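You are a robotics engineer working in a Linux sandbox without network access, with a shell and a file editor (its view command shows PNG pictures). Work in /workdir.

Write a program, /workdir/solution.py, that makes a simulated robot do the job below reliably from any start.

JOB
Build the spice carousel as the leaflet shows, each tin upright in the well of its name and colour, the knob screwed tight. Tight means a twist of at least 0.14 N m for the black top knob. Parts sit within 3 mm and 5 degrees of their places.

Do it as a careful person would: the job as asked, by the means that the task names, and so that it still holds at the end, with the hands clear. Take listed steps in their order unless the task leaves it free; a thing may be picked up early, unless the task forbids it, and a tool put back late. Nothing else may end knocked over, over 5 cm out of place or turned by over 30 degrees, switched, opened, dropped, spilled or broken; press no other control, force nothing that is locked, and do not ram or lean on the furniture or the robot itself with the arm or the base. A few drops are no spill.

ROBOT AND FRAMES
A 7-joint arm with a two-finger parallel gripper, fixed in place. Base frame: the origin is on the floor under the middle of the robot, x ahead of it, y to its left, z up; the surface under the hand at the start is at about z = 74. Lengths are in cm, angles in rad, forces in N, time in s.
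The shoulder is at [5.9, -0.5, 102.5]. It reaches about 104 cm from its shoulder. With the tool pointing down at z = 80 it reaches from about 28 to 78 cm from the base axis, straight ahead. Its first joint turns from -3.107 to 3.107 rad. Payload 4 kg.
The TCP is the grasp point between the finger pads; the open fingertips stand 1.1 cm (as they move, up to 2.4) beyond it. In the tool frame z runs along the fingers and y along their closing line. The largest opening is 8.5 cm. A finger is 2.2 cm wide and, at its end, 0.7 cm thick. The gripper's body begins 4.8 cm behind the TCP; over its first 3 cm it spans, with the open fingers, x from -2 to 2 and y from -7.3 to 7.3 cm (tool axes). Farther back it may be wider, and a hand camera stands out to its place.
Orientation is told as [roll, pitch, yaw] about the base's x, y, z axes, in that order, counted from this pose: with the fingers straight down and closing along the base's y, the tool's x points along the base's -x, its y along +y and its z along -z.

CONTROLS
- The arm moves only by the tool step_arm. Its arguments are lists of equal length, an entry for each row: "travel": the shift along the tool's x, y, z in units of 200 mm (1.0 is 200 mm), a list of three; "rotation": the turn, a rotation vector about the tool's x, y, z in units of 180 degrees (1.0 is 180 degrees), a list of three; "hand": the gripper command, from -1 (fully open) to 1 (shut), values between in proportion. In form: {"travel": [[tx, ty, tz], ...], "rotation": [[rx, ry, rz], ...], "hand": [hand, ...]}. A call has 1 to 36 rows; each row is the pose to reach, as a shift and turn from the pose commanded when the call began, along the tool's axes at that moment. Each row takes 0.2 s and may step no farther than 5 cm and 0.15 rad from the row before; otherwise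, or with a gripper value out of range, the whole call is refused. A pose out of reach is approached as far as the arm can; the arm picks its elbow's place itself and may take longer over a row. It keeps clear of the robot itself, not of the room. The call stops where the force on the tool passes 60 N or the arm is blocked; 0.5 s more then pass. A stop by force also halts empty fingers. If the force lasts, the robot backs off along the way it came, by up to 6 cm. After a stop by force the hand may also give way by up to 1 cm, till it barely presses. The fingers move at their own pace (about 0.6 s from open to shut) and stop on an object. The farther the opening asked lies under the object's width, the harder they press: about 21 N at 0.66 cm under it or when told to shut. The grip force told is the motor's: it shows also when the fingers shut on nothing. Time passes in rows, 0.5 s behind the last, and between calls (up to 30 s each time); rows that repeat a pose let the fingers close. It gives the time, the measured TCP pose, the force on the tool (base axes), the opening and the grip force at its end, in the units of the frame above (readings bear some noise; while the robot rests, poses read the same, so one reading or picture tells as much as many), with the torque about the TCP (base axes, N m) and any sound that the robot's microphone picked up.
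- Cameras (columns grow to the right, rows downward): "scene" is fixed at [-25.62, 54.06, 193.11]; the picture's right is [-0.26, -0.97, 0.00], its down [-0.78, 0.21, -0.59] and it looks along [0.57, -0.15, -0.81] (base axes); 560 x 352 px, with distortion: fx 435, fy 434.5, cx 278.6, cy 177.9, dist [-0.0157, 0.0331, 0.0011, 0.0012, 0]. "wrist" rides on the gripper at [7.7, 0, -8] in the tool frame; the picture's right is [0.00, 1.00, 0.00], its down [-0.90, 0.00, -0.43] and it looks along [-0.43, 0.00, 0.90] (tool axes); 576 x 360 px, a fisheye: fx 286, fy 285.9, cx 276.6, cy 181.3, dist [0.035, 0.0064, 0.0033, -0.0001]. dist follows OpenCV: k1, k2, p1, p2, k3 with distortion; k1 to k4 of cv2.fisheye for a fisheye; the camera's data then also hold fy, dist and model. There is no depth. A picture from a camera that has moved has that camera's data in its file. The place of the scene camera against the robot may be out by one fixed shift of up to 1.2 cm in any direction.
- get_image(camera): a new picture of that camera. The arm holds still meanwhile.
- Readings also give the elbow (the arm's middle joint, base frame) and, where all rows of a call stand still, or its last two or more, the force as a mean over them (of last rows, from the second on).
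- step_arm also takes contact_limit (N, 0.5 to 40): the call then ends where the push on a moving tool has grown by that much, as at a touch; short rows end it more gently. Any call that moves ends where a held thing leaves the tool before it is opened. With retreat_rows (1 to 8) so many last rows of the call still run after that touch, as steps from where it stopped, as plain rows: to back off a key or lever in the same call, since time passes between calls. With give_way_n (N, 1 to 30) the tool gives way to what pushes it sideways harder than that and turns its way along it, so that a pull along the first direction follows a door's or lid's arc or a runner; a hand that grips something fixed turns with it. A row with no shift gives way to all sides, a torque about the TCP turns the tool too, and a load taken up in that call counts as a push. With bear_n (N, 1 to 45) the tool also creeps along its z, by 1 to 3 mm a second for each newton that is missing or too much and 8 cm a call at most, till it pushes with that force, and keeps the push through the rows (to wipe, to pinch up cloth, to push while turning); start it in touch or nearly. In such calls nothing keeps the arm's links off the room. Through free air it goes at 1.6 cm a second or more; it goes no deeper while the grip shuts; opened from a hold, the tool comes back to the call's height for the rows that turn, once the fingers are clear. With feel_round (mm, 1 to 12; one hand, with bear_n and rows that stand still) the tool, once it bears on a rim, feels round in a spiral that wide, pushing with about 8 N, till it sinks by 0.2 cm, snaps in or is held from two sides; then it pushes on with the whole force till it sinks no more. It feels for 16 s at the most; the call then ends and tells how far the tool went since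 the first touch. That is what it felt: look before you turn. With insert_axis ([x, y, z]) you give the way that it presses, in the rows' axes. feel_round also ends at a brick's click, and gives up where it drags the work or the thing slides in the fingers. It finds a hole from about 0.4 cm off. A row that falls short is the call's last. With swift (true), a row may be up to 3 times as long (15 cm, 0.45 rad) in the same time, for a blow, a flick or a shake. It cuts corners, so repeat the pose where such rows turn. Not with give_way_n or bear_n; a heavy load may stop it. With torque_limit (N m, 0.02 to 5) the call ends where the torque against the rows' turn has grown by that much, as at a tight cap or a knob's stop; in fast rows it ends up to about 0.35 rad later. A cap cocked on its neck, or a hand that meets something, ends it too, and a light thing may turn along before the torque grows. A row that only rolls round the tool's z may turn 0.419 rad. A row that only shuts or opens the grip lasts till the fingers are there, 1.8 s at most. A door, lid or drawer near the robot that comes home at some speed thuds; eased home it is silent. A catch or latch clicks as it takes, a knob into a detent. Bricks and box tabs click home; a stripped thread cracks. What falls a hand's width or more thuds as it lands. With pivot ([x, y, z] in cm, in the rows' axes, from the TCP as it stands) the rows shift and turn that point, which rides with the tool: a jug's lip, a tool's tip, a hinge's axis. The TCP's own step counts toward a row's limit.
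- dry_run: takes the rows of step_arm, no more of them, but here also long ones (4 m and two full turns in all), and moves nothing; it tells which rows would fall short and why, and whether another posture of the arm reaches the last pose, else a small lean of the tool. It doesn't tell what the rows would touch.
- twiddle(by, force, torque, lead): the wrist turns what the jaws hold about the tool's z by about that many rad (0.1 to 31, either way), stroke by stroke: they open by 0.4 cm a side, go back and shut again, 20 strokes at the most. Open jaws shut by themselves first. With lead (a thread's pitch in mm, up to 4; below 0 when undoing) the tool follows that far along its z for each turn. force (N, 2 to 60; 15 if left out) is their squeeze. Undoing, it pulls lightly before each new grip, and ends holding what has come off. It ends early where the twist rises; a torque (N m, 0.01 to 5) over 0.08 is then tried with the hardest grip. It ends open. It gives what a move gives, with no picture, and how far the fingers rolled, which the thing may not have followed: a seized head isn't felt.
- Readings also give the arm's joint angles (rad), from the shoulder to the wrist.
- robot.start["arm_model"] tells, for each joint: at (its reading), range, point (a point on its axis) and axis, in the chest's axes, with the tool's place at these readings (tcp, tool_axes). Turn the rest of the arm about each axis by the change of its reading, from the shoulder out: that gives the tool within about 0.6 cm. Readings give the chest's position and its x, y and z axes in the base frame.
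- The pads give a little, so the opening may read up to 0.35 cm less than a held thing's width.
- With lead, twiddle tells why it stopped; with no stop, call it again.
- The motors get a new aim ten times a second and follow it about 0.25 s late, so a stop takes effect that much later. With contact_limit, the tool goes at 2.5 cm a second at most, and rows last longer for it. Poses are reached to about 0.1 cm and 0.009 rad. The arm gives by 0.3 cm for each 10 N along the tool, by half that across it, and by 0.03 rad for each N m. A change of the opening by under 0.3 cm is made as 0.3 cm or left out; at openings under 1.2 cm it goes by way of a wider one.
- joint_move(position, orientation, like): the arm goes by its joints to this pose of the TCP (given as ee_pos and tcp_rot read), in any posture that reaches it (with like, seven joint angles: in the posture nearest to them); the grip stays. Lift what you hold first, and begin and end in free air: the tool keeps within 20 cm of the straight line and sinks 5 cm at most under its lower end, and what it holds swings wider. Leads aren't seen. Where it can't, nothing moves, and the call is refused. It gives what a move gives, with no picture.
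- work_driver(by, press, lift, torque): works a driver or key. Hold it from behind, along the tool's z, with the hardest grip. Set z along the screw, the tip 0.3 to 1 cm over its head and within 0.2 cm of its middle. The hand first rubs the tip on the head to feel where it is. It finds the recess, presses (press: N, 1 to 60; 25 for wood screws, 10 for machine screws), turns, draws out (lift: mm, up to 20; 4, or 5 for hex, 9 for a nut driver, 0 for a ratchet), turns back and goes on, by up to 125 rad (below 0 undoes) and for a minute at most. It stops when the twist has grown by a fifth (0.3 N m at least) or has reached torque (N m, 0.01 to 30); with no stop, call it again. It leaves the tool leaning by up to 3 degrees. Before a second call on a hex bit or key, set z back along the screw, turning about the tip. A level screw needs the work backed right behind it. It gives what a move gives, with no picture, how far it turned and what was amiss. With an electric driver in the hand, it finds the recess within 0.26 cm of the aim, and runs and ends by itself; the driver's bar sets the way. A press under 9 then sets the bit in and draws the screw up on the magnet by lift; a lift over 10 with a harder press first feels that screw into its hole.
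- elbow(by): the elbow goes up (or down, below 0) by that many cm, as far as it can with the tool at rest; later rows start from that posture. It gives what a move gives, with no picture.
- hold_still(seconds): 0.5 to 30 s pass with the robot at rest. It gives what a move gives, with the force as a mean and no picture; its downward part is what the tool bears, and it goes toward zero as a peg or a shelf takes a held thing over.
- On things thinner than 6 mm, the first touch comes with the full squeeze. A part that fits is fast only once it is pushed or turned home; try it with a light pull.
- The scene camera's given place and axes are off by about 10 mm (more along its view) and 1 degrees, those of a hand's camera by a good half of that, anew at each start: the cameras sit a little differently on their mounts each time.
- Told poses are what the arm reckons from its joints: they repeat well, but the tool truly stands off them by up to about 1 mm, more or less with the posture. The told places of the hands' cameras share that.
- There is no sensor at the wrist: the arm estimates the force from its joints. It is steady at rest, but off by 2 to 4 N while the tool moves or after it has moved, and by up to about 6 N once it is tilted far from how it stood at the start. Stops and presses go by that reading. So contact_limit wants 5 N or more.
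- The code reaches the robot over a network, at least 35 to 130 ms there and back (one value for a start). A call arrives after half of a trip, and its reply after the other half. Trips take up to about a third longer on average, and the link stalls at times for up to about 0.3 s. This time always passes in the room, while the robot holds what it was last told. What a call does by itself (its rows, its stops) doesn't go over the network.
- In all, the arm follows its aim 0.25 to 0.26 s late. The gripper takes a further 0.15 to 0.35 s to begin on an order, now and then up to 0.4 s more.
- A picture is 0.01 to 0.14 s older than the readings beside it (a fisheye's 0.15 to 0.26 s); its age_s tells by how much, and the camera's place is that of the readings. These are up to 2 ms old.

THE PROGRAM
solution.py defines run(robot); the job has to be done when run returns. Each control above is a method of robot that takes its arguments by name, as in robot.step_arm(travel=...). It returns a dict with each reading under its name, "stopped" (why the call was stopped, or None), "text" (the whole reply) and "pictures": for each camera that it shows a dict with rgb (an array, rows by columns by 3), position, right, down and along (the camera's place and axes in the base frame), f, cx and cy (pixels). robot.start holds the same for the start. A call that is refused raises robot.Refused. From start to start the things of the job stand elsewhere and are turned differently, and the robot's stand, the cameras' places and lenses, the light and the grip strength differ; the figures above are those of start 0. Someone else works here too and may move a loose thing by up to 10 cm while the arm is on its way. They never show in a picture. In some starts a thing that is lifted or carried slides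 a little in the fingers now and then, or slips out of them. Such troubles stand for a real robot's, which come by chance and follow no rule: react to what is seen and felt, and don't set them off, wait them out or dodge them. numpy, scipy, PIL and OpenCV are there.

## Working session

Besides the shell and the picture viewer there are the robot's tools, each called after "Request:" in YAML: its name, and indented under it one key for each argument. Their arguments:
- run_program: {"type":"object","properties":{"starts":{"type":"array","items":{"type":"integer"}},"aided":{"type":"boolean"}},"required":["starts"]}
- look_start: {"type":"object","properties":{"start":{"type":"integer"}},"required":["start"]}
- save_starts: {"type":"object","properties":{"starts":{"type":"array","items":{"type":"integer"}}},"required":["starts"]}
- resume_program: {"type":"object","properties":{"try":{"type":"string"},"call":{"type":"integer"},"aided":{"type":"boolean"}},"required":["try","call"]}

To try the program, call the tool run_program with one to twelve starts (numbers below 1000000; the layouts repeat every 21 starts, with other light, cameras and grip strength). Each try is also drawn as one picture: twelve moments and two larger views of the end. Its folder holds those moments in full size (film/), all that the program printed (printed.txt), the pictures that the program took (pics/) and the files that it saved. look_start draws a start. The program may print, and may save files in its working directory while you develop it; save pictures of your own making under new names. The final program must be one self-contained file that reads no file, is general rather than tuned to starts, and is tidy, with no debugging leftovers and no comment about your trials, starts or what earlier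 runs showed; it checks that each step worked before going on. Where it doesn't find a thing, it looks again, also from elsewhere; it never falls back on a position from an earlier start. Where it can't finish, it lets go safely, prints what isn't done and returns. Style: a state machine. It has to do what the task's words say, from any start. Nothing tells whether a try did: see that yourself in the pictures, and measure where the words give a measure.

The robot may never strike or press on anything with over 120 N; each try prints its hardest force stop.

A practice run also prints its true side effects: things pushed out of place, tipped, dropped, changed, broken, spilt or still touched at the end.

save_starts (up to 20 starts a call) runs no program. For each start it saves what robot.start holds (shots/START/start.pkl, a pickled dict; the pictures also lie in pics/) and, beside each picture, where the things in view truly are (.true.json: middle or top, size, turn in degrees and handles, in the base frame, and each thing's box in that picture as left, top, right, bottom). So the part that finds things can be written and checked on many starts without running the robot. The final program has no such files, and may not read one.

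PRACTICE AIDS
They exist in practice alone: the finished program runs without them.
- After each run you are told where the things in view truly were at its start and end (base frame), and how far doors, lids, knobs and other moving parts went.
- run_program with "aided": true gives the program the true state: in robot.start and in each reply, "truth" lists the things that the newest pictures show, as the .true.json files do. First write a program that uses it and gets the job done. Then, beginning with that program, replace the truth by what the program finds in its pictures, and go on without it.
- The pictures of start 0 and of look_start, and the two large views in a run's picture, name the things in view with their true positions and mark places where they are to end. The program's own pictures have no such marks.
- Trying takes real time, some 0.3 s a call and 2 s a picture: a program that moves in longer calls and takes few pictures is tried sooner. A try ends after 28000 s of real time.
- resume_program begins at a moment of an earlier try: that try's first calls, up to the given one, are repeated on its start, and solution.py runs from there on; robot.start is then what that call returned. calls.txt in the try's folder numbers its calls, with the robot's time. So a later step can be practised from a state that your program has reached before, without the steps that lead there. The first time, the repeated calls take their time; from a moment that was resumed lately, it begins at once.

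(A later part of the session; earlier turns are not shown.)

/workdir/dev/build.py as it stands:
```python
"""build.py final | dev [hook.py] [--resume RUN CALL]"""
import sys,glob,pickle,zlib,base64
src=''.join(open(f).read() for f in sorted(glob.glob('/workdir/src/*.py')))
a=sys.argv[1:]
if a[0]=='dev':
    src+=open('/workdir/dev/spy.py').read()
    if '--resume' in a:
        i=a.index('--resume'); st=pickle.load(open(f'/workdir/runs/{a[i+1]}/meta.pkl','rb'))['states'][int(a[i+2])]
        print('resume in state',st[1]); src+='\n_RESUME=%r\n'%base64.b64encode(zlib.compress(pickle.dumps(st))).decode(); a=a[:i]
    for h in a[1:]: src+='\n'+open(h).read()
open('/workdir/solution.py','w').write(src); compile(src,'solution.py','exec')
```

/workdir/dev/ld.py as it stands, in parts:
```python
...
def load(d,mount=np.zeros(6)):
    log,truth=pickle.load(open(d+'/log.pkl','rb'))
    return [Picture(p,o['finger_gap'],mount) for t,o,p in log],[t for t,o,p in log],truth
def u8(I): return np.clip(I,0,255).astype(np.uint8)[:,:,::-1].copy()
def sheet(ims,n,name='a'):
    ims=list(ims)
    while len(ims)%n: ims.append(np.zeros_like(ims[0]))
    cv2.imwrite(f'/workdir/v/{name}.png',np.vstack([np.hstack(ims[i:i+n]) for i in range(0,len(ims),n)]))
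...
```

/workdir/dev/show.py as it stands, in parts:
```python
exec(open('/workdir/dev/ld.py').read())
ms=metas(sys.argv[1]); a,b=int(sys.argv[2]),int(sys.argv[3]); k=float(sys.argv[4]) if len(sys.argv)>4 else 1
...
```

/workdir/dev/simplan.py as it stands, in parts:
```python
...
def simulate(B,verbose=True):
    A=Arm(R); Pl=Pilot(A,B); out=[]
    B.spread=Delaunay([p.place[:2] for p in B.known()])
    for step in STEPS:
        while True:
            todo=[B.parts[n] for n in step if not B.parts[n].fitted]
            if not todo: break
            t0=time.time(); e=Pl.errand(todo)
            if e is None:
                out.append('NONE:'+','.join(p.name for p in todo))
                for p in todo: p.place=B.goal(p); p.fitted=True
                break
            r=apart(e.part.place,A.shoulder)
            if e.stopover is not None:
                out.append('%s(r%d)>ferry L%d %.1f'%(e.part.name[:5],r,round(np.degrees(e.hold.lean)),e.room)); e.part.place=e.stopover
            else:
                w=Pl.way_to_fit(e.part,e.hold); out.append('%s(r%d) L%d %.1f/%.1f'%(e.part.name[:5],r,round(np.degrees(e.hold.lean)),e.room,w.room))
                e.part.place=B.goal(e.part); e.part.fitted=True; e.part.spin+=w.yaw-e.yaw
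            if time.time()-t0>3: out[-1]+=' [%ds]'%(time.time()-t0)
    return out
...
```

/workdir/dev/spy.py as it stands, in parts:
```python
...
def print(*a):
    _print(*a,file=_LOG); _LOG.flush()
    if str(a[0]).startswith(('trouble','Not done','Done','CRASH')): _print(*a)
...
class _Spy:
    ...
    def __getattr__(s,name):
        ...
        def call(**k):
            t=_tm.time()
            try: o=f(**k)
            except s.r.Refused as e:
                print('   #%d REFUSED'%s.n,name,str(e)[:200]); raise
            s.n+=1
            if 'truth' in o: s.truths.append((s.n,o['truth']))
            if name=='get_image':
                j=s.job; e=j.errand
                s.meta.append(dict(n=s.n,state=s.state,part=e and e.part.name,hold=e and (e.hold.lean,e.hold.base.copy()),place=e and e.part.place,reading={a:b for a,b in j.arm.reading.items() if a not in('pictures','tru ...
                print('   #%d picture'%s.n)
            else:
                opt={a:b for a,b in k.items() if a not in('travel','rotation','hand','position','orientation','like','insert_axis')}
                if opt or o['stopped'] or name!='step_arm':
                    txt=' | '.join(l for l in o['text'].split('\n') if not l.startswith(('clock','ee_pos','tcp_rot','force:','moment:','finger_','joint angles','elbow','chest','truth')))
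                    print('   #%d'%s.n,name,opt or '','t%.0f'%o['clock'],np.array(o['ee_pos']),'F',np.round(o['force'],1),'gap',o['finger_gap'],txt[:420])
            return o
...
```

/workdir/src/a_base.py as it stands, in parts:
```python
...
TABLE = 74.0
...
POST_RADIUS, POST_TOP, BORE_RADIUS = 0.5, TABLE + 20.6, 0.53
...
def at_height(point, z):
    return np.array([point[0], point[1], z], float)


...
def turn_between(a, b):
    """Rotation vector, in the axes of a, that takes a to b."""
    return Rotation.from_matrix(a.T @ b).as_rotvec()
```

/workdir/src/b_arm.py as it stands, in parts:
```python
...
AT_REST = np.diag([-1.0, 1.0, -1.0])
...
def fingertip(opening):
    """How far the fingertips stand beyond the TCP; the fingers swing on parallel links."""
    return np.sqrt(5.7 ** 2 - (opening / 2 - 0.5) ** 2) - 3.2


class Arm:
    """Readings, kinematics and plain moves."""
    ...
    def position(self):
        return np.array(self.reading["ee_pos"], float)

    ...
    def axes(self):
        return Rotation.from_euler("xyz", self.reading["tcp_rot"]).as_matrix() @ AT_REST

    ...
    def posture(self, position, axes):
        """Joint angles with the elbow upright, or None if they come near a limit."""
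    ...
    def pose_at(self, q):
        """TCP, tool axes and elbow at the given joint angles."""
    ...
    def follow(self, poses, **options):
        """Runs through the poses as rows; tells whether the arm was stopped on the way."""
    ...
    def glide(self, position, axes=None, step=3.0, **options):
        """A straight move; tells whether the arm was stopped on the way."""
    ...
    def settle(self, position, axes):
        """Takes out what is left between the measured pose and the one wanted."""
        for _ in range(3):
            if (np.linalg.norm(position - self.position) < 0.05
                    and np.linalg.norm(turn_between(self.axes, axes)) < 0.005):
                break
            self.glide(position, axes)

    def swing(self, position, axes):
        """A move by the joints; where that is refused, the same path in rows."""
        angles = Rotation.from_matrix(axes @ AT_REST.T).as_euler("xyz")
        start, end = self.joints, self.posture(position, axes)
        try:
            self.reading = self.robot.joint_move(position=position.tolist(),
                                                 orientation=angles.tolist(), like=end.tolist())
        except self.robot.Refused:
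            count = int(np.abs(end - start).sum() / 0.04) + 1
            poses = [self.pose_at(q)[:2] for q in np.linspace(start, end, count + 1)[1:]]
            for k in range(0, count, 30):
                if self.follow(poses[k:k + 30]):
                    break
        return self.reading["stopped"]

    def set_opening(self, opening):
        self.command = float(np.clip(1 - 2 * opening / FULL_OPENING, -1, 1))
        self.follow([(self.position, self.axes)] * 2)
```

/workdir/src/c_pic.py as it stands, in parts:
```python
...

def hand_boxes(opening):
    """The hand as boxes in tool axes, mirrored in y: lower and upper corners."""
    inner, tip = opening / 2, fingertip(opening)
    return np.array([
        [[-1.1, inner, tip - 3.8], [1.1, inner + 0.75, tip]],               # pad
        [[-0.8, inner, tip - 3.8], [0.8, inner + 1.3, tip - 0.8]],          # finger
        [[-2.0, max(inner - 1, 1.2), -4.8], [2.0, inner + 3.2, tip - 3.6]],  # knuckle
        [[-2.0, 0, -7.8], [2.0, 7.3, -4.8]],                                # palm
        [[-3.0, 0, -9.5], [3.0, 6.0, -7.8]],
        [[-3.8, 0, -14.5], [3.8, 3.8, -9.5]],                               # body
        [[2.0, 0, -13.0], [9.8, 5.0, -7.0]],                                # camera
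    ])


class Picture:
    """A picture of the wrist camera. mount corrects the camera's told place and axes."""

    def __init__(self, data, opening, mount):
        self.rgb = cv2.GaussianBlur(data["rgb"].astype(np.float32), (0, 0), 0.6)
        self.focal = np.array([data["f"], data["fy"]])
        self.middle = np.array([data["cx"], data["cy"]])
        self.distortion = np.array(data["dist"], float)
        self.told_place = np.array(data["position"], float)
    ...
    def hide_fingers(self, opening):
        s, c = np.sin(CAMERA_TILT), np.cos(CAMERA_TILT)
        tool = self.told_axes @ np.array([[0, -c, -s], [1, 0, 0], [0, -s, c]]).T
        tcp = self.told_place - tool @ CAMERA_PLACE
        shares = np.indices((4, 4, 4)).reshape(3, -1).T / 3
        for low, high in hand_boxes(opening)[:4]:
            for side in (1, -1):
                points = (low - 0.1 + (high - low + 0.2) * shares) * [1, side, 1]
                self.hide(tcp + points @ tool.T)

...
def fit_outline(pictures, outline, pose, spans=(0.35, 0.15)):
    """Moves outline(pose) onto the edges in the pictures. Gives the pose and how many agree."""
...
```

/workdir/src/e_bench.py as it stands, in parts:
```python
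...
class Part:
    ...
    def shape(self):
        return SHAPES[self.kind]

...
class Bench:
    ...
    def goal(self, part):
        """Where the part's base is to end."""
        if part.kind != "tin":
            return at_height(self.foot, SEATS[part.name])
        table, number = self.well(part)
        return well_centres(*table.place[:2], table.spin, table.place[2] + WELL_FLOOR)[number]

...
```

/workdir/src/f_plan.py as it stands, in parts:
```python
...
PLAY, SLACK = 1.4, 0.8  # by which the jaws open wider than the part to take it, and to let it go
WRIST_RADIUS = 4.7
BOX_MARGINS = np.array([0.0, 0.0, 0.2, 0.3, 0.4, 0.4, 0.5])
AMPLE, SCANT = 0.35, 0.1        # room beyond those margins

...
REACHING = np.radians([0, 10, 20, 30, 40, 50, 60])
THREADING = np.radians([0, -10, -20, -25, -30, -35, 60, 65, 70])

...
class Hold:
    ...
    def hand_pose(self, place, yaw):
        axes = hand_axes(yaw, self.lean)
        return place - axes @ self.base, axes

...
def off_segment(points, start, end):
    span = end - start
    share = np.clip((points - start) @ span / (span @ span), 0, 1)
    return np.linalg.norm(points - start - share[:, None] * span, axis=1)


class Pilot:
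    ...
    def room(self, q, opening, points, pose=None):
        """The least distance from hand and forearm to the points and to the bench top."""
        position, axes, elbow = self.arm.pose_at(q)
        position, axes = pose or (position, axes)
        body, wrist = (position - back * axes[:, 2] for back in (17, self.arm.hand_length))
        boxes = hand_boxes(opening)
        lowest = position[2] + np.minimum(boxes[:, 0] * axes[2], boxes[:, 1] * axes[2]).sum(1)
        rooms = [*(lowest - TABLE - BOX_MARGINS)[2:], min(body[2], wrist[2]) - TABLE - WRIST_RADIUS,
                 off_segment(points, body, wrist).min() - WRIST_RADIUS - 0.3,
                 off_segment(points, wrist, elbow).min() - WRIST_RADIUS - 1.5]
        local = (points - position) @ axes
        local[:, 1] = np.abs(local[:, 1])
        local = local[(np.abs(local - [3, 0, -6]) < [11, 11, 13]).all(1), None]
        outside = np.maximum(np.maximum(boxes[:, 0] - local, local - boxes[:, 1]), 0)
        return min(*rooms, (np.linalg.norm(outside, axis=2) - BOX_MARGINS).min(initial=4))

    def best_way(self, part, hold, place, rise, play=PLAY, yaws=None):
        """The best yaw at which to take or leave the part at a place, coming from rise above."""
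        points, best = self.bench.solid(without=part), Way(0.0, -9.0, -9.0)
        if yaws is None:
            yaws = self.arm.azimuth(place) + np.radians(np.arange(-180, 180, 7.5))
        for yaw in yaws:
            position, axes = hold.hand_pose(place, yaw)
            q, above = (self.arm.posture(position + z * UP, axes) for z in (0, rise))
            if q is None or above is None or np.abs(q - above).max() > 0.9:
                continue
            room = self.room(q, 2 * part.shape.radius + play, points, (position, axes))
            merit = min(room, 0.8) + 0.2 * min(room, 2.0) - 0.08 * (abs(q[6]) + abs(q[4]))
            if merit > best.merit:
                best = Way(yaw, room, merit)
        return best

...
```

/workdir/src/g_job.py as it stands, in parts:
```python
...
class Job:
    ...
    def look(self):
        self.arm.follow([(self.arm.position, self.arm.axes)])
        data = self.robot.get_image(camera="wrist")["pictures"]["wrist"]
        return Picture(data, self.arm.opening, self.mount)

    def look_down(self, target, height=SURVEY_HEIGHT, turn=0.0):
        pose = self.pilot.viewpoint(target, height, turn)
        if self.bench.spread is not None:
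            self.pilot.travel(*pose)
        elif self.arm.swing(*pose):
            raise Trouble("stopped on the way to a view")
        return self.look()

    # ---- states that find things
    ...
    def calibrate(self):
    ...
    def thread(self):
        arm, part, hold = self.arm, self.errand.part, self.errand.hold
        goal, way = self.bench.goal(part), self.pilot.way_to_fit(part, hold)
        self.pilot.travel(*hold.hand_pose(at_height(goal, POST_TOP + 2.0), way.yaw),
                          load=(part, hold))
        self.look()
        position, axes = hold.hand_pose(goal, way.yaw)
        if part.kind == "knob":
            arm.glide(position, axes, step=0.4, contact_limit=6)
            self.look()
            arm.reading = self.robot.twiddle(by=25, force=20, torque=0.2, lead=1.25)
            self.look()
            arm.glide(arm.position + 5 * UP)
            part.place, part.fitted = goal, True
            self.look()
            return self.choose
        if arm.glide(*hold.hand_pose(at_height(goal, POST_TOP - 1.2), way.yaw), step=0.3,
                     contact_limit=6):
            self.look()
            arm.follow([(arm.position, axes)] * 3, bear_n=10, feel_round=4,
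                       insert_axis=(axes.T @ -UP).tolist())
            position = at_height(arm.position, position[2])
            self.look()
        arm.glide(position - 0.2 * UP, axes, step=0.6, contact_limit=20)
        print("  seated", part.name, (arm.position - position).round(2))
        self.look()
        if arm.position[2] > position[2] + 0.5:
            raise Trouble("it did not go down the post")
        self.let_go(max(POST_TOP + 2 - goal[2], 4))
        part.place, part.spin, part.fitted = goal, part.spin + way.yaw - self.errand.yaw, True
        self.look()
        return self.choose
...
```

```bash
cd /workdir; cat > /tmp/t.py <<'E'
exec(open('dev/ld.py').read())
for s in range(21):
  class R: start=pickle.load(open(f'shots/{s}/start.pkl','rb'))
  A=Arm(R); S=R.start['pictures']['scene']
  c=np.array(S['position']); al=np.array(S['along']); ri=np.array(S['right']); dn=np.array(S['down'])
  best=None
  for D in (40,45,50,55,60):
   for a in np.arange(0,6.28,.2):
    z=ri*np.cos(a)+dn*np.sin(a); z/=np.linalg.norm(z); w=np.cross(z,al); ok=0
    for y in (al,w,-al,-w):
        y=y-z*(y@z); y/=np.linalg.norm(y); Rr=np.array([np.cross(y,z),y,z]).T
        p=c+al*D+z*10; ok+=A.posture(p,Rr) is not None
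    if ok==4 and best is None: best=(D,round(a,1),p,z)
  if best and best[0]<=50: print(s,c,round(S['f']),best)
E
python3 /tmp/t.py
```

```text
0 [-25.62  54.06 193.11] 435 (40, np.float64(2.6), array([ -4.6 ,  57.33, 157.79]), array([-0.18,  0.94, -0.3 ]))
1 [ 57.93  63.38 150.51] 379 (40, np.float64(1.0), array([ 48.49,  41.07, 117.14]), array([-0.43,  0.66, -0.62]))
2 [ 54.25 -52.54 146.29] 443 (40, np.float64(0.8), array([ 60.02, -25.63, 115.58]), array([ 0.72, -0.42, -0.56]))
3 [ 61.7  -54.48 146.51] 353 (40, np.float64(1.0), array([ 63.79, -29.37, 113.88]), array([ 0.61, -0.48, -0.63]))
5 [ 63.54 -53.39 163.18] 323 (40, np.float64(0.0), array([ 71.34, -26.36, 133.04]), array([1.  , 0.08, 0.  ]))
7 [ 84.75 -62.35 148.49] 329 (40, np.float64(0.0), array([ 80.92, -30.82, 122.19]), array([0.9 , 0.43, 0.  ]))
8 [-30.48  37.37 158.87] 331 (40, np.float64(2.8), array([ -5.75,  44.47, 126.65]), array([-0.16,  0.96, -0.22]))
9 [ 40.75 -55.25 148.13] 386 (40, np.float64(5.6), array([ 54.11, -22.41, 127.09]), array([0.83, 0.27, 0.48]))
11 [ 81.29 -30.33 174.92] 255 (40, np.float64(0.0), array([ 85.85,  -8.95, 139.96]), array([0.97, 0.26, 0.  ]))
13 [-24.61  47.16 153.93] 348 (40, np.float64(3.6), array([  6.14,  44.91, 126.56]), array([0.64, 0.72, 0.29]))
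15 [ 26.5  -52.71 148.18] 382 (40, np.float64(0.2), array([ 47.35, -31.2 , 119.85]), array([ 0.83, -0.54, -0.15]))
16 [-33.08  34.79 148.86] 410 (40, np.float64(1.6), array([-10.  ,  35.87, 114.71]), array([-0.67,  0.01, -0.74]))
18 [-18.11  45.43 147.68] 385 (40, np.float64(1.2), array([  2.17,  33.61, 113.78]), array([-0.72, -0.11, -0.69]))
19 [ 53.15 -67.68 144.99] 389 (40, np.float64(0.4), array([ 63.41, -38.97, 117.23]), array([ 0.91, -0.27, -0.31]))
20 [ 42.47 -65.37 141.39] 435 (40, np.float64(0.6), array([ 53.7 , -37.08, 113.58]), array([ 0.79, -0.41, -0.46]))
```

```bash
cd /workdir; cat > /tmp/h.py <<'E'
def run(robot):
    import pickle
    A=Arm(robot); S=robot.start['pictures']['scene']; out=[]
    A.glide(at_height(A.position,118)); A.set_opening(4.8)
    c=np.array(S['position']); al=np.array(S['along']); ri=np.array(S['right']); dn=np.array(S['down'])
    z=ri*np.cos(.6)+dn*np.sin(.6); z/=np.linalg.norm(z); w=np.cross(z,al)
    for y in (al,w,-al,-w):
        y=y-z*(y@z); y/=np.linalg.norm(y); R=np.array([np.cross(y,z),y,z]).T
        p=c+al*40+z*10
        A.swing(p,R); A.settle(p,R)
        A.follow([(A.position,A.axes)]*2)
        out.append((A.position,A.axes,robot.get_image(camera='scene')['pictures']['scene']))
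    pickle.dump(out,open('hand.pkl','wb'))
E
python3 dev/build.py dev /tmp/h.py
```

```text
(no output)
```

Request:
run_program:
  starts: [20]
  aided: true

```text
start 20: the program ran to its end; ended at 46 s after 18 calls; force stops 0; side effects: none; picture: runs/012_start20/film.png
truly, at the start (base frame, cm): carousel foot middle [52.5, 29.5, 84.3], turned -46.0 degrees; chilli tin middle [40.4, 8.2, 76.7], turned 125.0 degrees; turmeric tin middle [17.2, 35.3, 76.7], turned 18.0 degrees; fennel tin middle [69.0, -16.6, 76.7], turned -1.0 degrees; nutmeg tin middle [13.5, 59.0, 76.7], turned 22.0 degrees; mace tin middle [26.5, 58.0, 76.7], turned -176.0 degrees; caraway tin middle [69.6, -7.3, 76.7], turned 160.0 degrees; pale wooden turntable middle [34.8, 38.6, 75.8], turned -44.0 degrees; white bearing ring middle [32.2, 19.5, 74.5], turned 144.0 degrees; sumac tin middle [7.9, 38.2, 76.7], turned 142.0 degrees; ginger tin middle [55.2, 1.1, 76.7], turned 18.0 degrees; cardamom tin middle [36.7, 13.5, 76.7], turned 63.0 degrees; garlic tin middle [79.8, -13.6, 76.7], turned 154.0 degrees; nigella tin middle [78.4, -2.7, 76.7], turned -136.0 degrees; mustard tin middle [25.1, 28.9, 76.7], turned 138.0 degrees; dark wooden turntable middle [70.5, 11.7, 75.8], turned -41.0 degrees
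truly, at the end (base frame, cm): carousel foot middle [52.5, 29.5, 84.3], turned -46.0 degrees; chilli tin middle [40.4, 8.2, 76.7], turned 125.0 degrees; turmeric tin middle [17.2, 35.3, 76.7], turned 18.0 degrees; fennel tin middle [69.0, -16.6, 76.7], turned -1.0 degrees; caraway tin middle [69.6, -7.3, 76.7], turned 160.0 degrees; pale wooden turntable middle [34.8, 38.6, 75.8], turned -44.0 degrees; white bearing ring middle [32.2, 19.5, 74.5], turned 144.0 degrees; sumac tin middle [7.9, 38.2, 76.7], turned 142.0 degrees; ginger tin middle [55.2, 1.1, 76.7], turned 18.0 degrees; cardamom tin middle [36.7, 13.5, 76.7], turned 63.0 degrees; garlic tin middle [79.8, -13.6, 76.7], turned 154.0 degrees; nigella tin middle [78.4, -2.7, 76.7], turned -136.0 degrees; mustard tin middle [25.1, 28.9, 76.7], turned 138.0 degrees; dark wooden turntable middle [70.5, 11.7, 75.8], turned -41.0 degrees; white bearing ring middle [56.0, -11.1, 74.5], turned 62.0 degrees; long steel spacer middle [18.3, 48.0, 76.9], turned -105.0 degrees
```

```bash
cd /workdir; cat > dev/hand.py <<'E'
exec(open('/workdir/dev/ld.py').read())
out=pickle.load(open('/workdir/runs/012_start20/hand.pkl','rb')); ims=[]
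K=22
for p,R,S in out:
    c=np.array(S['position'])+np.array(eval(sys.argv[1])); Ax=np.array([S['right'],S['down'],S['along']]).T
    def px(P):
        L=(P-c)@Ax; q,_=cv2.projectPoints(L.reshape(-1,3),np.zeros(3),np.zeros(3),np.array([[S['f'],0,S['cx']],[0,S.get('fy',S['f']),S['cy']],[0,0,1]]),np.array(S.get('dist',[0]*5),float)); return q.reshape(P.shape[:-1]+(2,)).astype(np.float32)
    k=0 if abs(R[:,1]@Ax[:,2])>.7 else 1
    z,u=np.meshgrid(np.arange(-30,5,1/K),np.arange(-12,12,1/K)); L=np.zeros(z.shape+(3,)); L[...,k]=u; L[...,2]=z
    I=u8(255*(cv2.remap(S['rgb'],px(p+L@R.T),None,cv2.INTER_CUBIC)/255)**.6)
    for low,high in hand_boxes(4.8):
        for s in ((1,-1) if k else (1,)):
            cv2.rectangle(I,(int((low[2]+30)*K),int((s*low[k]+12)*K)),(int((high[2]+30)*K),int((s*high[k]+12)*K)),(0,0,255),1)
    for a in range(-30,5,2): cv2.putText(I,str(a),(int((a+30)*K)-8,12),0,.38,(255,0,0),1); I[14:20,int((a+30)*K)]=(255,0,0)
    for a in range(-10,12,2): cv2.putText(I,str(a),(8,int((a+12)*K)+4),0,.38,(255,0,0),1); I[int((a+12)*K),:7]=(255,0,0)
    ims.append(I)
sheet(ims,2)
E
python3 dev/hand.py 0,0,0
```

```text
(no output)
```

View /workdir/v/a.png

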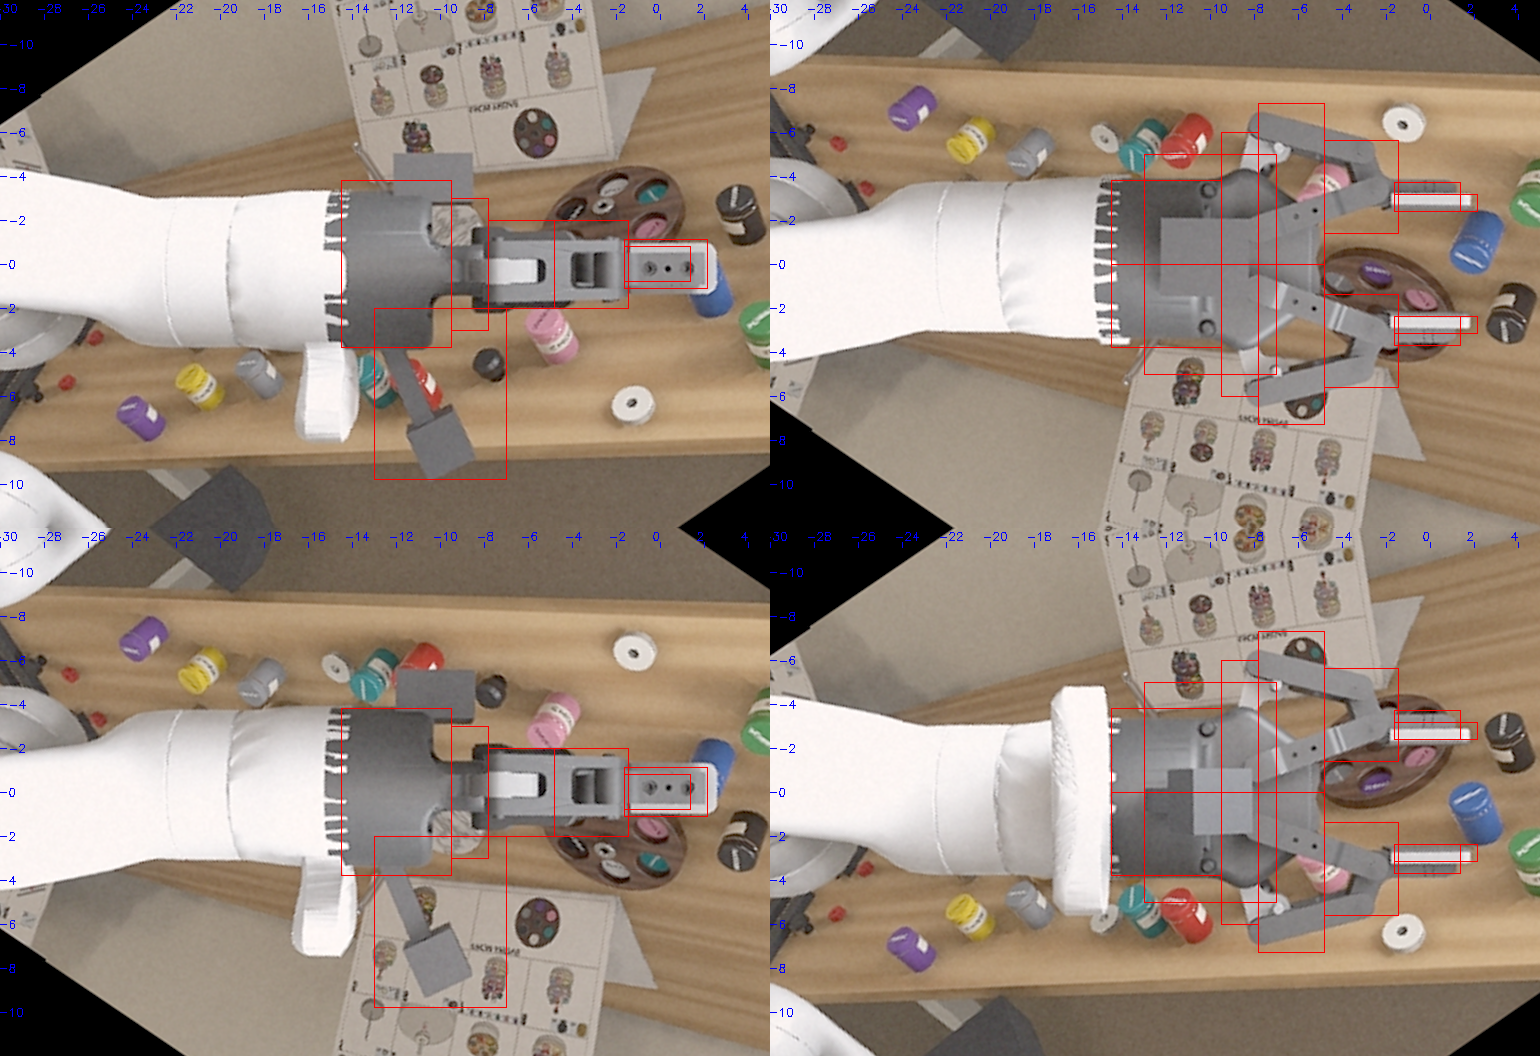

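```bash
cd /workdir; python3 - <<'E'
import re
c=open('src/c_pic.py').read()
old=c[c.index('def hand_boxes'):c.index('class Picture')]
new='''def hand_boxes(opening):
    """The hand as boxes in tool axes, mirrored in y: lower and upper corners."""
    inner, tip = opening / 2, fingertip(opening)
    return np.array([
        [[-1.1, inner, tip - 3.8], [1.1, inner + 0.75, tip]],               # pad
        [[-0.8, inner, tip - 3.8], [0.8, inner + 1.3, tip - 0.8]],          # finger
        [[-1.9, max(inner - 1, 1.2), -4.8], [1.9, inner + 1.6, tip - 3.7]],  # inner link
        [[-1.5, inner, -4.8], [1.5, inner + 3.3, tip - 3.7]],               # outer link
        [[-1.5, 0, -9.0], [1.5, 5.7 + 0.19 * opening, -4.8]],
        [[-2.0, 0, -10.3], [2.0, 4.2, -4.8]],                               # palm
        [[-3.0, 0, -10.3], [3.0, 3.3, -8.3]],
        [[-5.3, 0, -12.2], [-2.9, 1.6, -8.3]],                              # block on the back
        [[3.5, 0, -13.0], [7.0, 0.9, -10.0]],                               # bracket
        [[6.3, 0, -11.8], [9.4, 1.3, -8.3]],                                # camera
        [[3.0, 0, -18.0], [7.7, 4.8, -13.7]],                               # housing on the wrist
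    ])


'''
c=c.replace(old,new).replace("hand_boxes(opening)[:4]","hand_boxes(opening)[:6]")
open('src/c_pic.py','w').write(c)
f=open('src/f_plan.py').read()
f=f.replace('''WRIST_RADIUS = 4.7
BOX_MARGINS = np.array([0.0, 0.0, 0.2, 0.3, 0.4, 0.4, 0.5])
''','''BODY_RADIUS, BODY_START, WRIST_RADIUS = 3.8, 10.2, 5.0
BOX_MARGINS = np.array([0.0, 0.0, 0.2, 0.2, 0.2, 0.2, 0.2, 0.3, 0.4, 0.4, 0.6])
''')
old=f[f.index('        body, wrist = (position - back'):f.index('    def best_way')]
new='''        body, wrist = (position - back * axes[:, 2] for back in (BODY_START, self.arm.hand_length))
        boxes = hand_boxes(opening)
        lowest = position[2] + np.minimum(boxes[:, 0] * axes[2], boxes[:, 1] * axes[2]).sum(1)
        rooms = [*(lowest - TABLE - BOX_MARGINS)[2:], body[2] - TABLE - BODY_RADIUS,
                 wrist[2] - TABLE - WRIST_RADIUS,
                 off_segment(points, wrist + 6 * axes[:, 2], wrist).min() - WRIST_RADIUS - 0.5,
                 off_segment(points, wrist, elbow).min() - WRIST_RADIUS - 1.5]
        local = (points - position) @ axes
        local[:, 1] = np.abs(local[:, 1])
        local = local[(np.abs(local - [2, 0, -11]) < [11, 11, 17]).all(1)]
        off_body = np.hypot(np.maximum(np.hypot(local[:, 0], local[:, 1]) - BODY_RADIUS, 0),
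                            np.maximum(local[:, 2] + BODY_START, 0)) - 0.3
        outside = np.maximum(np.maximum(boxes[:, 0] - local[:, None], local[:, None] - boxes[:, 1]), 0)
        off_boxes = np.linalg.norm(outside, axis=2) - BOX_MARGINS
        return min(*rooms, off_body.min(initial=3), off_boxes.min(initial=3))

'''
f=f.replace(old,new)
f=f.replace("THREADING = np.radians([0, -10, -20, -25, -30, -35, 60, 65, 70])","THREADING = np.radians([0, 30, 35, 50, 55, -35, -40])")
open('src/f_plan.py','w').write(f)
E
sed -i "s/out.append('%s(r%d) L%d %.1f\/%.1f'%(e.part.name\[:5\],r,round(np.degrees(e.hold.lean)),e.room,w.room))/out.append('%s(r%d) L%d %.1f\/%.1f@%d'%(e.part.name[:5],r,round(np.degrees(e.hold.lean)),e.room,w.room,np.degrees(wrap(w.yaw-(bearing(B.goal(e.part)-B.foot) if e.part.kind=='tin' else A.azimuth(B.foot))))))/" dev/simplan.py; time python3 dev/simplan.py
cat > /tmp/t.py <<'E'
exec(open('dev/ld.py').read())
M=pickle.load(open('/tmp/M.pkl','rb'))
for d,v in M.items():
    P,tags,T=load(d); t0=time.time()
    w,miss,n=calibrate(P[1:],v[6:8],list(v[12:].reshape(-1,3)))
    print(d,w[:3],w[3:6]*1000,w[6:8]-T[0]['centre'][:2],w[8:12],round(miss,2),n,round(time.time()-t0,1))
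E
python3 /tmp/t.py
```

```text
runs/008_start0 foot r 62 first(r48) L55 0.9/0.3@0; pale(r66) L50 2.9/0.6@90; caraw(r48) L0 3.0/1.0@151; mace(r44) L0 2.7/1.1@149; nutme(r45) L0 2.4/1.0@-36; fenne(r63) L0 3.0/0.8@-40; turme(r37) L0 3.0/0.9@-37; chill(r92)>ferry L40 3.0; chill(r55) L0 2.9/0.5@117; sleev(r49) L30 3.0/0.5@7; secon(r62) L30 1.8/0.4@0; dark(r70) L0 3.0/0.5@0; musta(r72) L10 3.0/2.3@-145; nigel(r56) L0 3.0/2.1@-38; garli(r82) L30 3.0/0.6@-25; carda(r53) L10 2.1/1.6@-38; sumac(r57) L0 3.0/2.0@-143; ginge(r88)>ferry L40 3.0; ginge(r66) L0 3.0/0.7@63; colla(r47) L0 2.2/0.6@0; knob(r71)>ferry L10 3.0; knob(r66) L0 3.0/2.1@0
runs/008_start1 foot r 43 first(r38) L55 1.4/0.3@-112; pale(r56) L50 2.8/0.6@-97; caraw(r48) L0 3.0/0.9@34; mace(r48) L0 3.0/1.2@148; nutme(r68) L0 2.2/1.1@149; fenne(r21) L20 3.0/1.9@135; turme(r43) L0 3.0/0.9@-39; chill(r37) L0 2.1/0.4@-56; sleev(r63) L30 3.0/0.5@82; secon(r57) L30 3.0/0.4@-97; dark(r47) L0 3.0/0.5@0; musta(r29) L0 3.0/2.1@-140; nigel(r40) L0 3.0/2.0@-35; garli(r62) L0 3.0/2.0@-33; carda(r56) L0 3.0/2.0@-39; ginge(r33) L0 3.0/2.0@145; sumac(r69) L0 3.0/0.7@113; colla(r48) L0 3.0/0.6@0; knob(r26)>ferry L10 2.5; knob(r36) L0 2.6/2.1@0
runs/008_start3 foot r 42 first(r77) L55 1.6/0.3@-105; pale(r53) L50 2.3/0.6@105; caraw(r50) L0 2.4/1.1@145; mace(r59) L0 3.0/1.2@146; nutme(r40) L0 3.0/1.0@-35; fenne(r62) L0 2.2/0.9@-38; turme(r53) L0 3.0/0.9@-37; chill(r66) L0 3.0/0.5@61; sleev(r29) L30 0.8/0.5@119; secon(r71) L30 3.0/0.4@-59; dark(r64) L0 3.0/0.5@0; musta(r50) L0 3.0/2.3@-145; nigel(r49) L0 2.3/2.0@-36; garli(r77) L20 3.0/1.0@-26; carda(r39) L0 2.1/2.0@-33; ginge(r51) L0 3.0/2.1@142; sumac(r32) L0 3.0/0.7@115; colla(r27) L30 2.4/0.7@-7; knob(r31) L0 0.9/2.0@0
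runs/008_start4 foot r 62 first(r42) L55 1.6/0.3@0; pale(r61) L50 2.8/0.6@-90; caraw(r70) L0 2.1/1.0@-36; mace(r42) L0 3.0/0.8@-33; nutme(r61) L0 2.1/1.0@143; fenne(r71) L10 2.3/1.7@131; turme(r59) L0 3.0/1.1@145; chill(r80) L20 3.0/0.7@-108; sleev(r57) L30 3.0/0.5@-7; secon(r47) L30 2.5/0.4@0; dark(r69) L0 3.0/0.5@0; musta(r58) L0 3.0/2.3@-145; nigel(r75) L10 3.0/1.7@-38; garli(r57) L10 3.0/1.6@-33; carda(r50) L10 3.0/1.6@-38; ginge(r65) L0 3.0/1.9@138; sumac(r44) L0 3.0/0.7@66; colla(r48) L0 3.0/0.6@0; knob(r51) L0 3.0/2.1@0
runs/008_start7 foot r 52 first(r61) L55 1.0/0.3@-105; pale(r50) L50 3.0/0.6@105; caraw(r45) L0 2.5/1.1@-149; mace(r30) L0 2.2/1.2@147; nutme(r47) L0 2.1/0.8@-33; fenne(r64) L0 3.0/0.9@-38; turme(r30) L0 3.0/1.0@143; chill(r37) L0 2.6/0.5@61; sleev(r38) L30 2.1/0.5@22; secon(r30) L30 3.0/0.4@14; dark(r66) L0 3.0/0.5@0; musta(r55) L0 3.0/2.1@38; nigel(r51) L0 3.0/2.1@141; garli(r74) L10 3.0/2.0@145; carda(r66) L0 3.0/2.0@144; ginge(r75) L10 3.0/1.6@-33; sumac(r44) L0 3.0/0.7@66; colla(r41) L0 2.2/0.6@0; knob(r40)>ferry L20 0.7; knob(r36) L0 1.9/2.0@0
runs/008_start9 foot r 59 first(r49) L55 1.6/0.3@0; pale(r56) L50 2.2/0.6@-97; caraw(r68) L0 3.0/0.9@37; mace(r56) L0 1.9/1.1@145; nutme(r43) L0 3.0/1.0@144; fenne(r82) L30 2.3/2.1@134; turme(r65) L0 3.0/1.2@147; chill(r73) L10 2.7/0.6@-115; sleev(r42) L30 2.3/0.5@-15; secon(r68) L30 3.0/0.4@7; dark(r64) L0 3.0/0.5@0; musta(r38) L0 2.1/2.3@-147; nigel(r76) L20 3.0/0.9@-92; garli(r56) L0 3.0/2.0@-35; carda(r40) L0 3.0/1.9@-33; ginge(r68) L0 3.0/2.0@143; sumac(r57) L0 3.0/0.7@116; colla(r41) L0 2.0/0.6@0; knob(r37) L0 3.0/2.1@0
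runs/008_start0 [ 1.15  0.22 -0.1 ] [ 4.22 -4.05 -0.12] [ 0.12 -0.13] [ 0.02  0.04 -0.04 -0.01] 0.37 6348 2.6
runs/008_start1 [ 0.06  0.42 -0.96] [ 6.79 -6.11 -3.15] [-0.19  0.09] [-0.02  0.01 -0.   -0.06] 0.25 6310 2.5
runs/008_start3 [-0.   -0.1   0.01] [ 5.46  0.26 -4.39] [-0.03 -0.1 ] [-0.02  0.01 -0.01 -0.05] 0.27 6237 2.2
runs/008_start4 [ 0.21 -0.3  -1.16] [14.87  0.42 -2.19] [ 0.06 -0.11] [-0.01  0.02 -0.01 -0.03] 0.3 6758 2.8
runs/008_start7 [ 0.11  0.44 -0.54] [0.65 3.37 2.84] [ 0.04 -0.17] [-0.02  0.01 -0.01 -0.04] 0.29 6502 2.4
runs/008_start9 [ 0.25 -0.04 -1.27] [ 8.26 -2.1  -5.4 ] [ 0.16 -0.2 ] [-0.02  0.02 -0.   -0.02] 0.29 6702 2.7
real	0m19.803s
user	0m19.938s
sys	0m0.235s
```

```bash
cd /workdir; python3 - <<'E'
b=open('/workdir/src/b_arm.py').read()
old=b[b.index('    def swing('):b.index('    def set_opening')]
new='''    def swing(self, position, axes, end=None):
        """A move by the joints, in halves where it is refused; tells whether it was stopped."""
        angles = Rotation.from_matrix(axes @ AT_REST.T).as_euler("xyz")
        end = self.posture(position, axes) if end is None else end
        try:
            self.reading = self.robot.joint_move(position=position.tolist(),
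                                                 orientation=angles.tolist(), like=end.tolist())
            return self.reading["stopped"]
        except self.robot.Refused:
            if np.abs(end - self.joints).max() < 0.5:
                return self.glide(position, axes)
            middle = (self.joints + end) / 2
            return self.swing(*self.pose_at(middle)[:2], middle) or self.swing(position, axes, end)

'''
b=b.replace(old,new)
b=b.replace('''                break
            self.glide(position, axes)
''','''                break
            print("    settle", (position - self.position).round(2), (turn_between(self.axes, axes) * 1000).round())
            self.glide(position, axes)
''')
open('/workdir/src/b_arm.py','w').write(b)
g=open('/workdir/src/g_job.py').read()
g=g.replace('''        position, axes = hold.hand_pose(goal, way.yaw)
        if part.kind == "knob":''','''        if part.name == "first ring":
            pose, agreeing = fit_outline([self.look()], foot_outline, goal[:2])
            print("  foot", (pose - goal[:2]).round(2), agreeing)
            self.bench.foot, goal = at_height(pose, TABLE), at_height(pose, goal[2])
            arm.settle(*hold.hand_pose(at_height(goal, POST_TOP + 2.0), way.yaw))
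        position, axes = hold.hand_pose(goal, way.yaw)
        if part.kind == "knob":''')
g=g.replace("step=0.6, contact_limit=20)","step=0.6, contact_limit=12)")
g=g.replace('''        self.look()
        if part.name == "first ring":''','''        if part.name != "first ring":
            self.look()
        if part.name == "first ring":''')
open('/workdir/src/g_job.py','w').write(g)
s=open('/workdir/dev/spy.py').read()
s=s.replace("'elbow','chest','truth')","'elbow','chest','truth','joints allow')")
s=s.replace("txt[:420]","txt.replace('the force on the tool changed by as much as was asked; the commanded pose now lies on the row\\'s line, as far along as the tool got','TOUCH')[:420]")
open('/workdir/dev/spy.py','w').write(s)
E
python3 dev/build.py dev
```

```text
(no output)
```

Request:
run_program:
  starts: [9,1]
  aided: true

```text
start 9: the program ran to its end; ended at 422 s after 276 calls; force stops 0; side effects: tin turmeric is still touched; picture: runs/013_start9/film.png
truly, at the start (base frame, cm): carousel foot middle [55.2, 31.6, 84.3], turned 33.0 degrees; chilli tin middle [78.8, 7.5, 76.7], turned 70.0 degrees; turmeric tin middle [13.0, 64.9, 76.7], turned -69.0 degrees; fennel tin middle [83.2, 28.4, 76.7], turned -39.0 degrees; nutmeg tin middle [14.2, 42.4, 76.7], turned -174.0 degrees; mace tin middle [24.4, 53.5, 76.7], turned 5.0 degrees; caraway tin middle [73.1, -15.9, 76.7], turned 19.0 degrees; pale wooden turntable middle [40.0, 44.9, 75.8], turned -45.0 degrees; white bearing ring middle [36.4, 61.9, 74.5], turned -29.0 degrees; sumac tin middle [16.2, 57.1, 76.7], turned -34.0 degrees; ginger tin middle [74.7, -5.3, 76.7], turned -133.0 degrees; cardamom tin middle [30.1, 32.5, 76.7], turned -41.0 degrees; garlic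 tin middle [62.3, -1.3, 76.7], turned 164.0 degrees; nigella tin middle [82.4, -8.4, 76.7], turned -127.0 degrees; mustard tin middle [22.3, 34.9, 76.7], turned 141.0 degrees; dark wooden turntable middle [68.6, 16.3, 75.8], turned -45.0 degrees
truly, at the end (base frame, cm): carousel foot middle [55.2, 31.5, 84.3], turned 33.0 degrees; chilli tin middle [78.8, 7.5, 76.7], turned 70.0 degrees; turmeric tin middle [18.3, 65.6, 76.7], turned -71.0 degrees; fennel tin middle [50.5, 28.3, 80.9], turned -102.0 degrees; nutmeg tin middle [55.7, 25.7, 80.8], turned 162.0 degrees; mace tin middle [60.6, 28.9, 80.8], turned 54.0 degrees; caraway tin middle [60.1, 34.7, 80.9], turned 29.0 degrees; pale wooden turntable middle [55.3, 31.5, 79.3], turned -177.0 degrees; sumac tin middle [16.2, 57.1, 76.7], turned -34.0 degrees; ginger tin middle [74.7, -5.3, 76.7], turned -133.0 degrees; cardamom tin middle [30.1, 32.5, 76.7], turned -41.0 degrees; garlic tin middle [62.3, -1.3, 76.7], turned 164.0 degrees; nigella tin middle [82.4, -8.4, 76.7], turned -127.0 degrees; mustard tin middle [22.3, 34.9, 76.7], turned 141.0 degrees; dark wooden turntable middle [68.6, 16.3, 75.8], turned -45.0 degrees; white bearing ring middle [53.7, 11.8, 74.5], turned 43.0 degrees
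trouble: the hand met something on the way down
Done in 377 s, 273 calls, fitted 6

start 1: the program ran to its end; ended at 440 s after 265 calls; force stops 0; side effects: none; picture: runs/013_start1/film.png
truly, at the start (base frame, cm): carousel foot middle [42.4, -23.9, 84.3], turned -48.0 degrees; chilli tin middle [11.5, -37.5, 76.7], turned -71.0 degrees; turmeric tin middle [49.2, -5.8, 76.7], turned 167.0 degrees; fennel tin middle [18.8, -17.1, 76.7], turned -76.0 degrees; nutmeg tin middle [74.4, 2.0, 76.7], turned -122.0 degrees; mace tin middle [53.3, 11.0, 76.7], turned -117.0 degrees; caraway tin middle [7.2, -48.4, 76.7], turned -85.0 degrees; pale wooden turntable middle [60.9, -13.7, 75.8], turned -132.0 degrees; white bearing ring middle [44.4, 3.6, 74.5], turned 85.0 degrees; sumac tin middle [72.5, 20.1, 76.7], turned 154.0 degrees; ginger tin middle [21.4, -29.8, 76.7], turned -90.0 degrees; cardamom tin middle [59.6, 18.7, 76.7], turned 85.0 degrees; garlic tin middle [11.9, -62.4, 76.7], turned -164.0 degrees; nigella tin middle [3.3, -40.1, 76.7], turned 79.0 degrees; mustard tin middle [35.4, -3.6, 76.7], turned -131.0 degrees; dark wooden turntable middle [29.8, -41.3, 75.8], turned -138.0 degrees
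truly, at the end (base frame, cm): carousel foot middle [42.4, -23.9, 84.3], turned -48.0 degrees; chilli tin middle [11.5, -37.5, 76.7], turned -71.0 degrees; turmeric tin middle [57.2, -6.9, 76.7], turned 163.0 degrees; fennel tin middle [38.4, -19.4, 80.9], turned 21.0 degrees; nutmeg tin middle [36.5, -25.0, 80.8], turned -140.0 degrees; mace tin middle [40.4, -29.4, 80.8], turned -89.0 degrees; caraway tin middle [46.1, -28.2, 80.9], turned -10.0 degrees; pale wooden turntable middle [42.3, -23.9, 79.3], turned 101.0 degrees; sumac tin middle [72.5, 20.1, 76.7], turned 154.0 degrees; ginger tin middle [21.4, -29.8, 76.7], turned -90.0 degrees; cardamom tin middle [59.6, 18.7, 76.7], turned 85.0 degrees; garlic tin middle [11.9, -62.4, 76.7], turned -164.0 degrees; nigella tin middle [3.3, -40.1, 76.7], turned 79.0 degrees; mustard tin middle [35.4, -3.6, 76.7], turned -131.0 degrees; dark wooden turntable middle [29.8, -41.3, 75.8], turned -138.0 degrees; white bearing ring middle [19.6, -56.2, 74.5], turned -166.0 degrees
trouble: the grip missed
Done in 390 s, 264 calls, fitted 6
```

```bash
cd /workdir; sed -n '/^missing/,$p' runs/013_start9/log.txt | grep -v picture | cut -c1-200 | awk 'NR<62 || NR>135'; cat > /tmp/t.py <<'E'
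exec(open('dev/ld.py').read())
for r in ('013_start9','013_start1'):
    M=pickle.load(open(f'runs/{r}/meta.pkl','rb')); last=None
    for n,T in M['truths']:
        c=[t['centre'] for t in T if 'turmeric' in t['name']]
        if c and c!=last: print(r,n,c); last=c
E
python3 /tmp/t.py; grep -v 'picture\|settle' runs/013_start1/log.txt | tail -14 | cut -c1-200
```

```text
missing []
== choose after #40  61s
== reach after #40 ('first ring', 55, '') 62s
   #42 joint_move  t97 [36.23 61.01 84.3 ] F [-1.1 -1.7  1.3] gap 5.4 
    settle [ 0.03 -0.06  0.07] [ 1.  2. -3.]
    settle [ 0.04  0.07 -0.07] [ 1.  2. -3.]
    settle [-0.11 -0.01 -0.05] [-1. -0.  9.]
  sight first ring [-0.15  0.18] 35
== grasp after #47 ('first ring', 55, '') 73s
   #49 step_arm {'contact_limit': 7} t105 [36.14 61.04 76.35] F [-0.3  0.1  2.6] gap 5.4 
  sight first ring [-0.03 -0.01] 24
    settle [-0.05  0.08 -0.  ] [-4.  2.  1.]
    settle [-0.06 -0.01 -0.01] [-2. -0.  9.]
    settle [ 0.02  0.   -0.02] [ 3.  2. -4.]
== thread after #58 ('first ring', 55, '') 82s
   #60 joint_move  t119 [54.74 31.05 98.94] F [ 0.1  0.4 -0.8] gap 3.96 
    settle [-0.04 -0.07  0.03] [-1.  2. -4.]
    settle [ 0.09  0.01 -0.02] [ 3. -5.  0.]
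    settle [-0.07  0.08  0.02] [-2.  4.  5.]
  foot [-0.08 -0.27] 0
    settle [-0.06 -0.32 -0.06] [ 2. -1. -5.]
    settle [0.03 0.02 0.08] [-5. -2. -0.]
    settle [-0.01 -0.01 -0.09] [-2.  4.  5.]
   #69 step_arm {'contact_limit': 6} t129 [54.57 30.89 96.72] F [ 0.2  3.6 -0.8] gap 3.96 stopped in row 11: TOUCH
   #72 step_arm {'bear_n': 10, 'feel_round': 4} t140 [54.58 31.24 88.74] F [0.2 2.1 0.7] gap 3.96 mean force: [0.13, 3.04, 2.71] | the tool went since the first touch: [-0.08, 0.29, -7.24]
   #75 step_arm {'contact_limit': 12} t146 [54.58 31.17 78.87] F [ 0.7 -0.4  4.3] gap 3.96 
  seated first ring [ 0.   -0.07  0.  ]
== choose after #81  114s
== reach after #81 ('pale', 50, '') 114s
   #83 joint_move  t158 [39.69 43.72 96.3 ] F [-0.2 -0.5  1.1] gap 3.96 
    settle [0.04 0.04 0.1 ] [-2.  3. -2.]
    settle [-0.02 -0.04 -0.05] [-0.  3. -2.]
    settle [ 0.01  0.03 -0.06] [5. 1. 5.]
  sight pale [0.01 0.11] 106
== grasp after #89 ('pale', 50, '') 120s
   #91 step_arm {'contact_limit': 7} t168 [39.75 43.8  78.27] F [-0.7 -0.3  3.4] gap 3.96 
  sight pale [-0.05 -0.  ] 132
    settle [-0.06  0.03  0.02] [ 0. -0. -3.]
    settle [-0.06  0.02  0.01] [ 0. -1. -3.]
    settle [ 0.02 -0.01 -0.01] [-0. -2.  9.]
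== thread after #100 ('pale', 50, '') 129s
   #101 REFUSED joint_move it found no way there; nothing moved
   #101 REFUSED joint_move it found no way there; nothing moved
   #101 REFUSED joint_move it found no way there; nothing moved
   #102 joint_move  t181 [ 49.42  46.14 114.13] F [-0.5  0.  -2.5] gap 2.4 
   #103 joint_move  t183 [ 57.31  45.6  118.22] F [ 0.2  0.4 -1.7] gap 2.4 
   #104 joint_move  t185 [ 65.7   38.5  120.49] F [ 0.7  2.3 -2.7] gap 2.4 
   #105 joint_move  t189 [ 48.09  27.75 108.82] F [ 1.2  0.6 -4.8] gap 2.4 
    settle [-0.05 -0.    0.06] [-2.  2. -4.]
   #110 step_arm {'contact_limit': 6} t196 [54.76 32.23 98.77] F [ 1.9  1.6 -2.9] gap 2.4 stopped in row 10: TOUCH
   #113 step_arm {'bear_n': 10, 'feel_round': 4} t206 [54.82 32.51 90.75] F [ 1.4  1.  -1.8] gap 2.4 mean force: [1.79, 1.83, -1.18] | the tool went since the first touch: [0.05, 0.18, -7.12]
   #116 step_arm {'contact_limit': 12} t212 [54.86 32.45 81.83] F [-0.2  1.   2.2] gap 2.4 
  seated pale [ 0.04 -0.06  0.06]
== choose after #122  172s
== reach after #122 ('caraway', 0, '') 172s
   #124 joint_move  t227 [ 73.2  -15.96  87.72] F [-0.3  1.   0.2] gap 5.44 
    settle [ 0.04 -0.01 -0.02] [ 5.  2. -3.]
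    settle [-0.07  0.03 -0.  ] [-4.  2.  5.]
    settle [0.05 0.03 0.01] [-4. -7.  5.]
  sight caraway [-0.06  0.04] 28
== grasp after #129 ('caraway', 0, '') 178s
   #253 joint_move  t394 [ 49.74  28.22 102.94] F [ 1.1  1.3 -1.2] gap 4.0 
    settle [0.06 0.05 0.13] [ 2. -0. -0.]
    settle [-0.07 -0.04 -0.1 ] [ 0. -0. -0.]
  wells [0.12 0.34 0.02] 95
   #260 step_arm {'contact_limit': 7} t402 [49.92 28.44 85.84] F [2.3 1.  0.8] gap 4.0 
   #263 step_arm {'contact_limit': 6} t405 [49.91 28.4  84.01] F [0.1 0.  5.4] gap 4.0 
  seated fennel [-0.02 -0.02  0.17]
== choose after #267  358s
== reach after #267 ('turmeric', 0, '') 358s
   #269 joint_move  t417 [13.13 64.9  87.7 ] F [-0.4 -0.4 -1.5] gap 5.44 
  sight turmeric [ 0.01 -0.04] 28
== grasp after #271 ('turmeric', 0, '') 371s
   #273 step_arm {'contact_limit': 7} t422 [13.07 64.9  81.45] F [ 0.1 -0.9 -0.5] gap 5.44 stopped in row 8: TOUCH
trouble: the hand met something on the way down
Done in 377 s, 273 calls, fitted 6
013_start9 1 [[13.0, 64.9, 76.7]]
013_start9 273 [[18.3, 65.6, 76.7]]
013_start1 1 [[49.2, -5.8, 76.7]]
013_start1 256 [[57.2, -6.9, 76.7]]
   #232 joint_move  t402 [ 38.29 -19.08  92.91] F [ 1.1 -2.2  1.2] gap 4.0 
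  wells [-0.08  0.01 -0.03] 103
   #237 step_arm {'contact_limit': 7} t407 [ 38.34 -19.09  85.81] F [ 0.8 -2.8  1.3] gap 4.0 
   #243 step_arm {'contact_limit': 6} t414 [ 38.34 -19.06  83.95] F [2.2 0.  3.2] gap 4.0 stopped in row 8: TOUCH
  seated fennel [-0.01 -0.04  0.11]
== choose after #247  355s
== reach after #247 ('turmeric', 0, '') 355s
   #249 joint_move  t425 [48.96 -5.85 87.68] F [0.6 0.6 0. ] gap 5.41 
  sight turmeric [ 0.16 -0.02] 28
== grasp after #254 ('turmeric', 0, '') 372s
   #256 step_arm {'contact_limit': 7} t433 [49.13 -5.85 79.76] F [ 0.9 -0.9  1.3] gap 5.36 
  sight turmeric [0. 0.] 0
trouble: the grip missed
Done in 390 s, 264 calls, fitted 6
```

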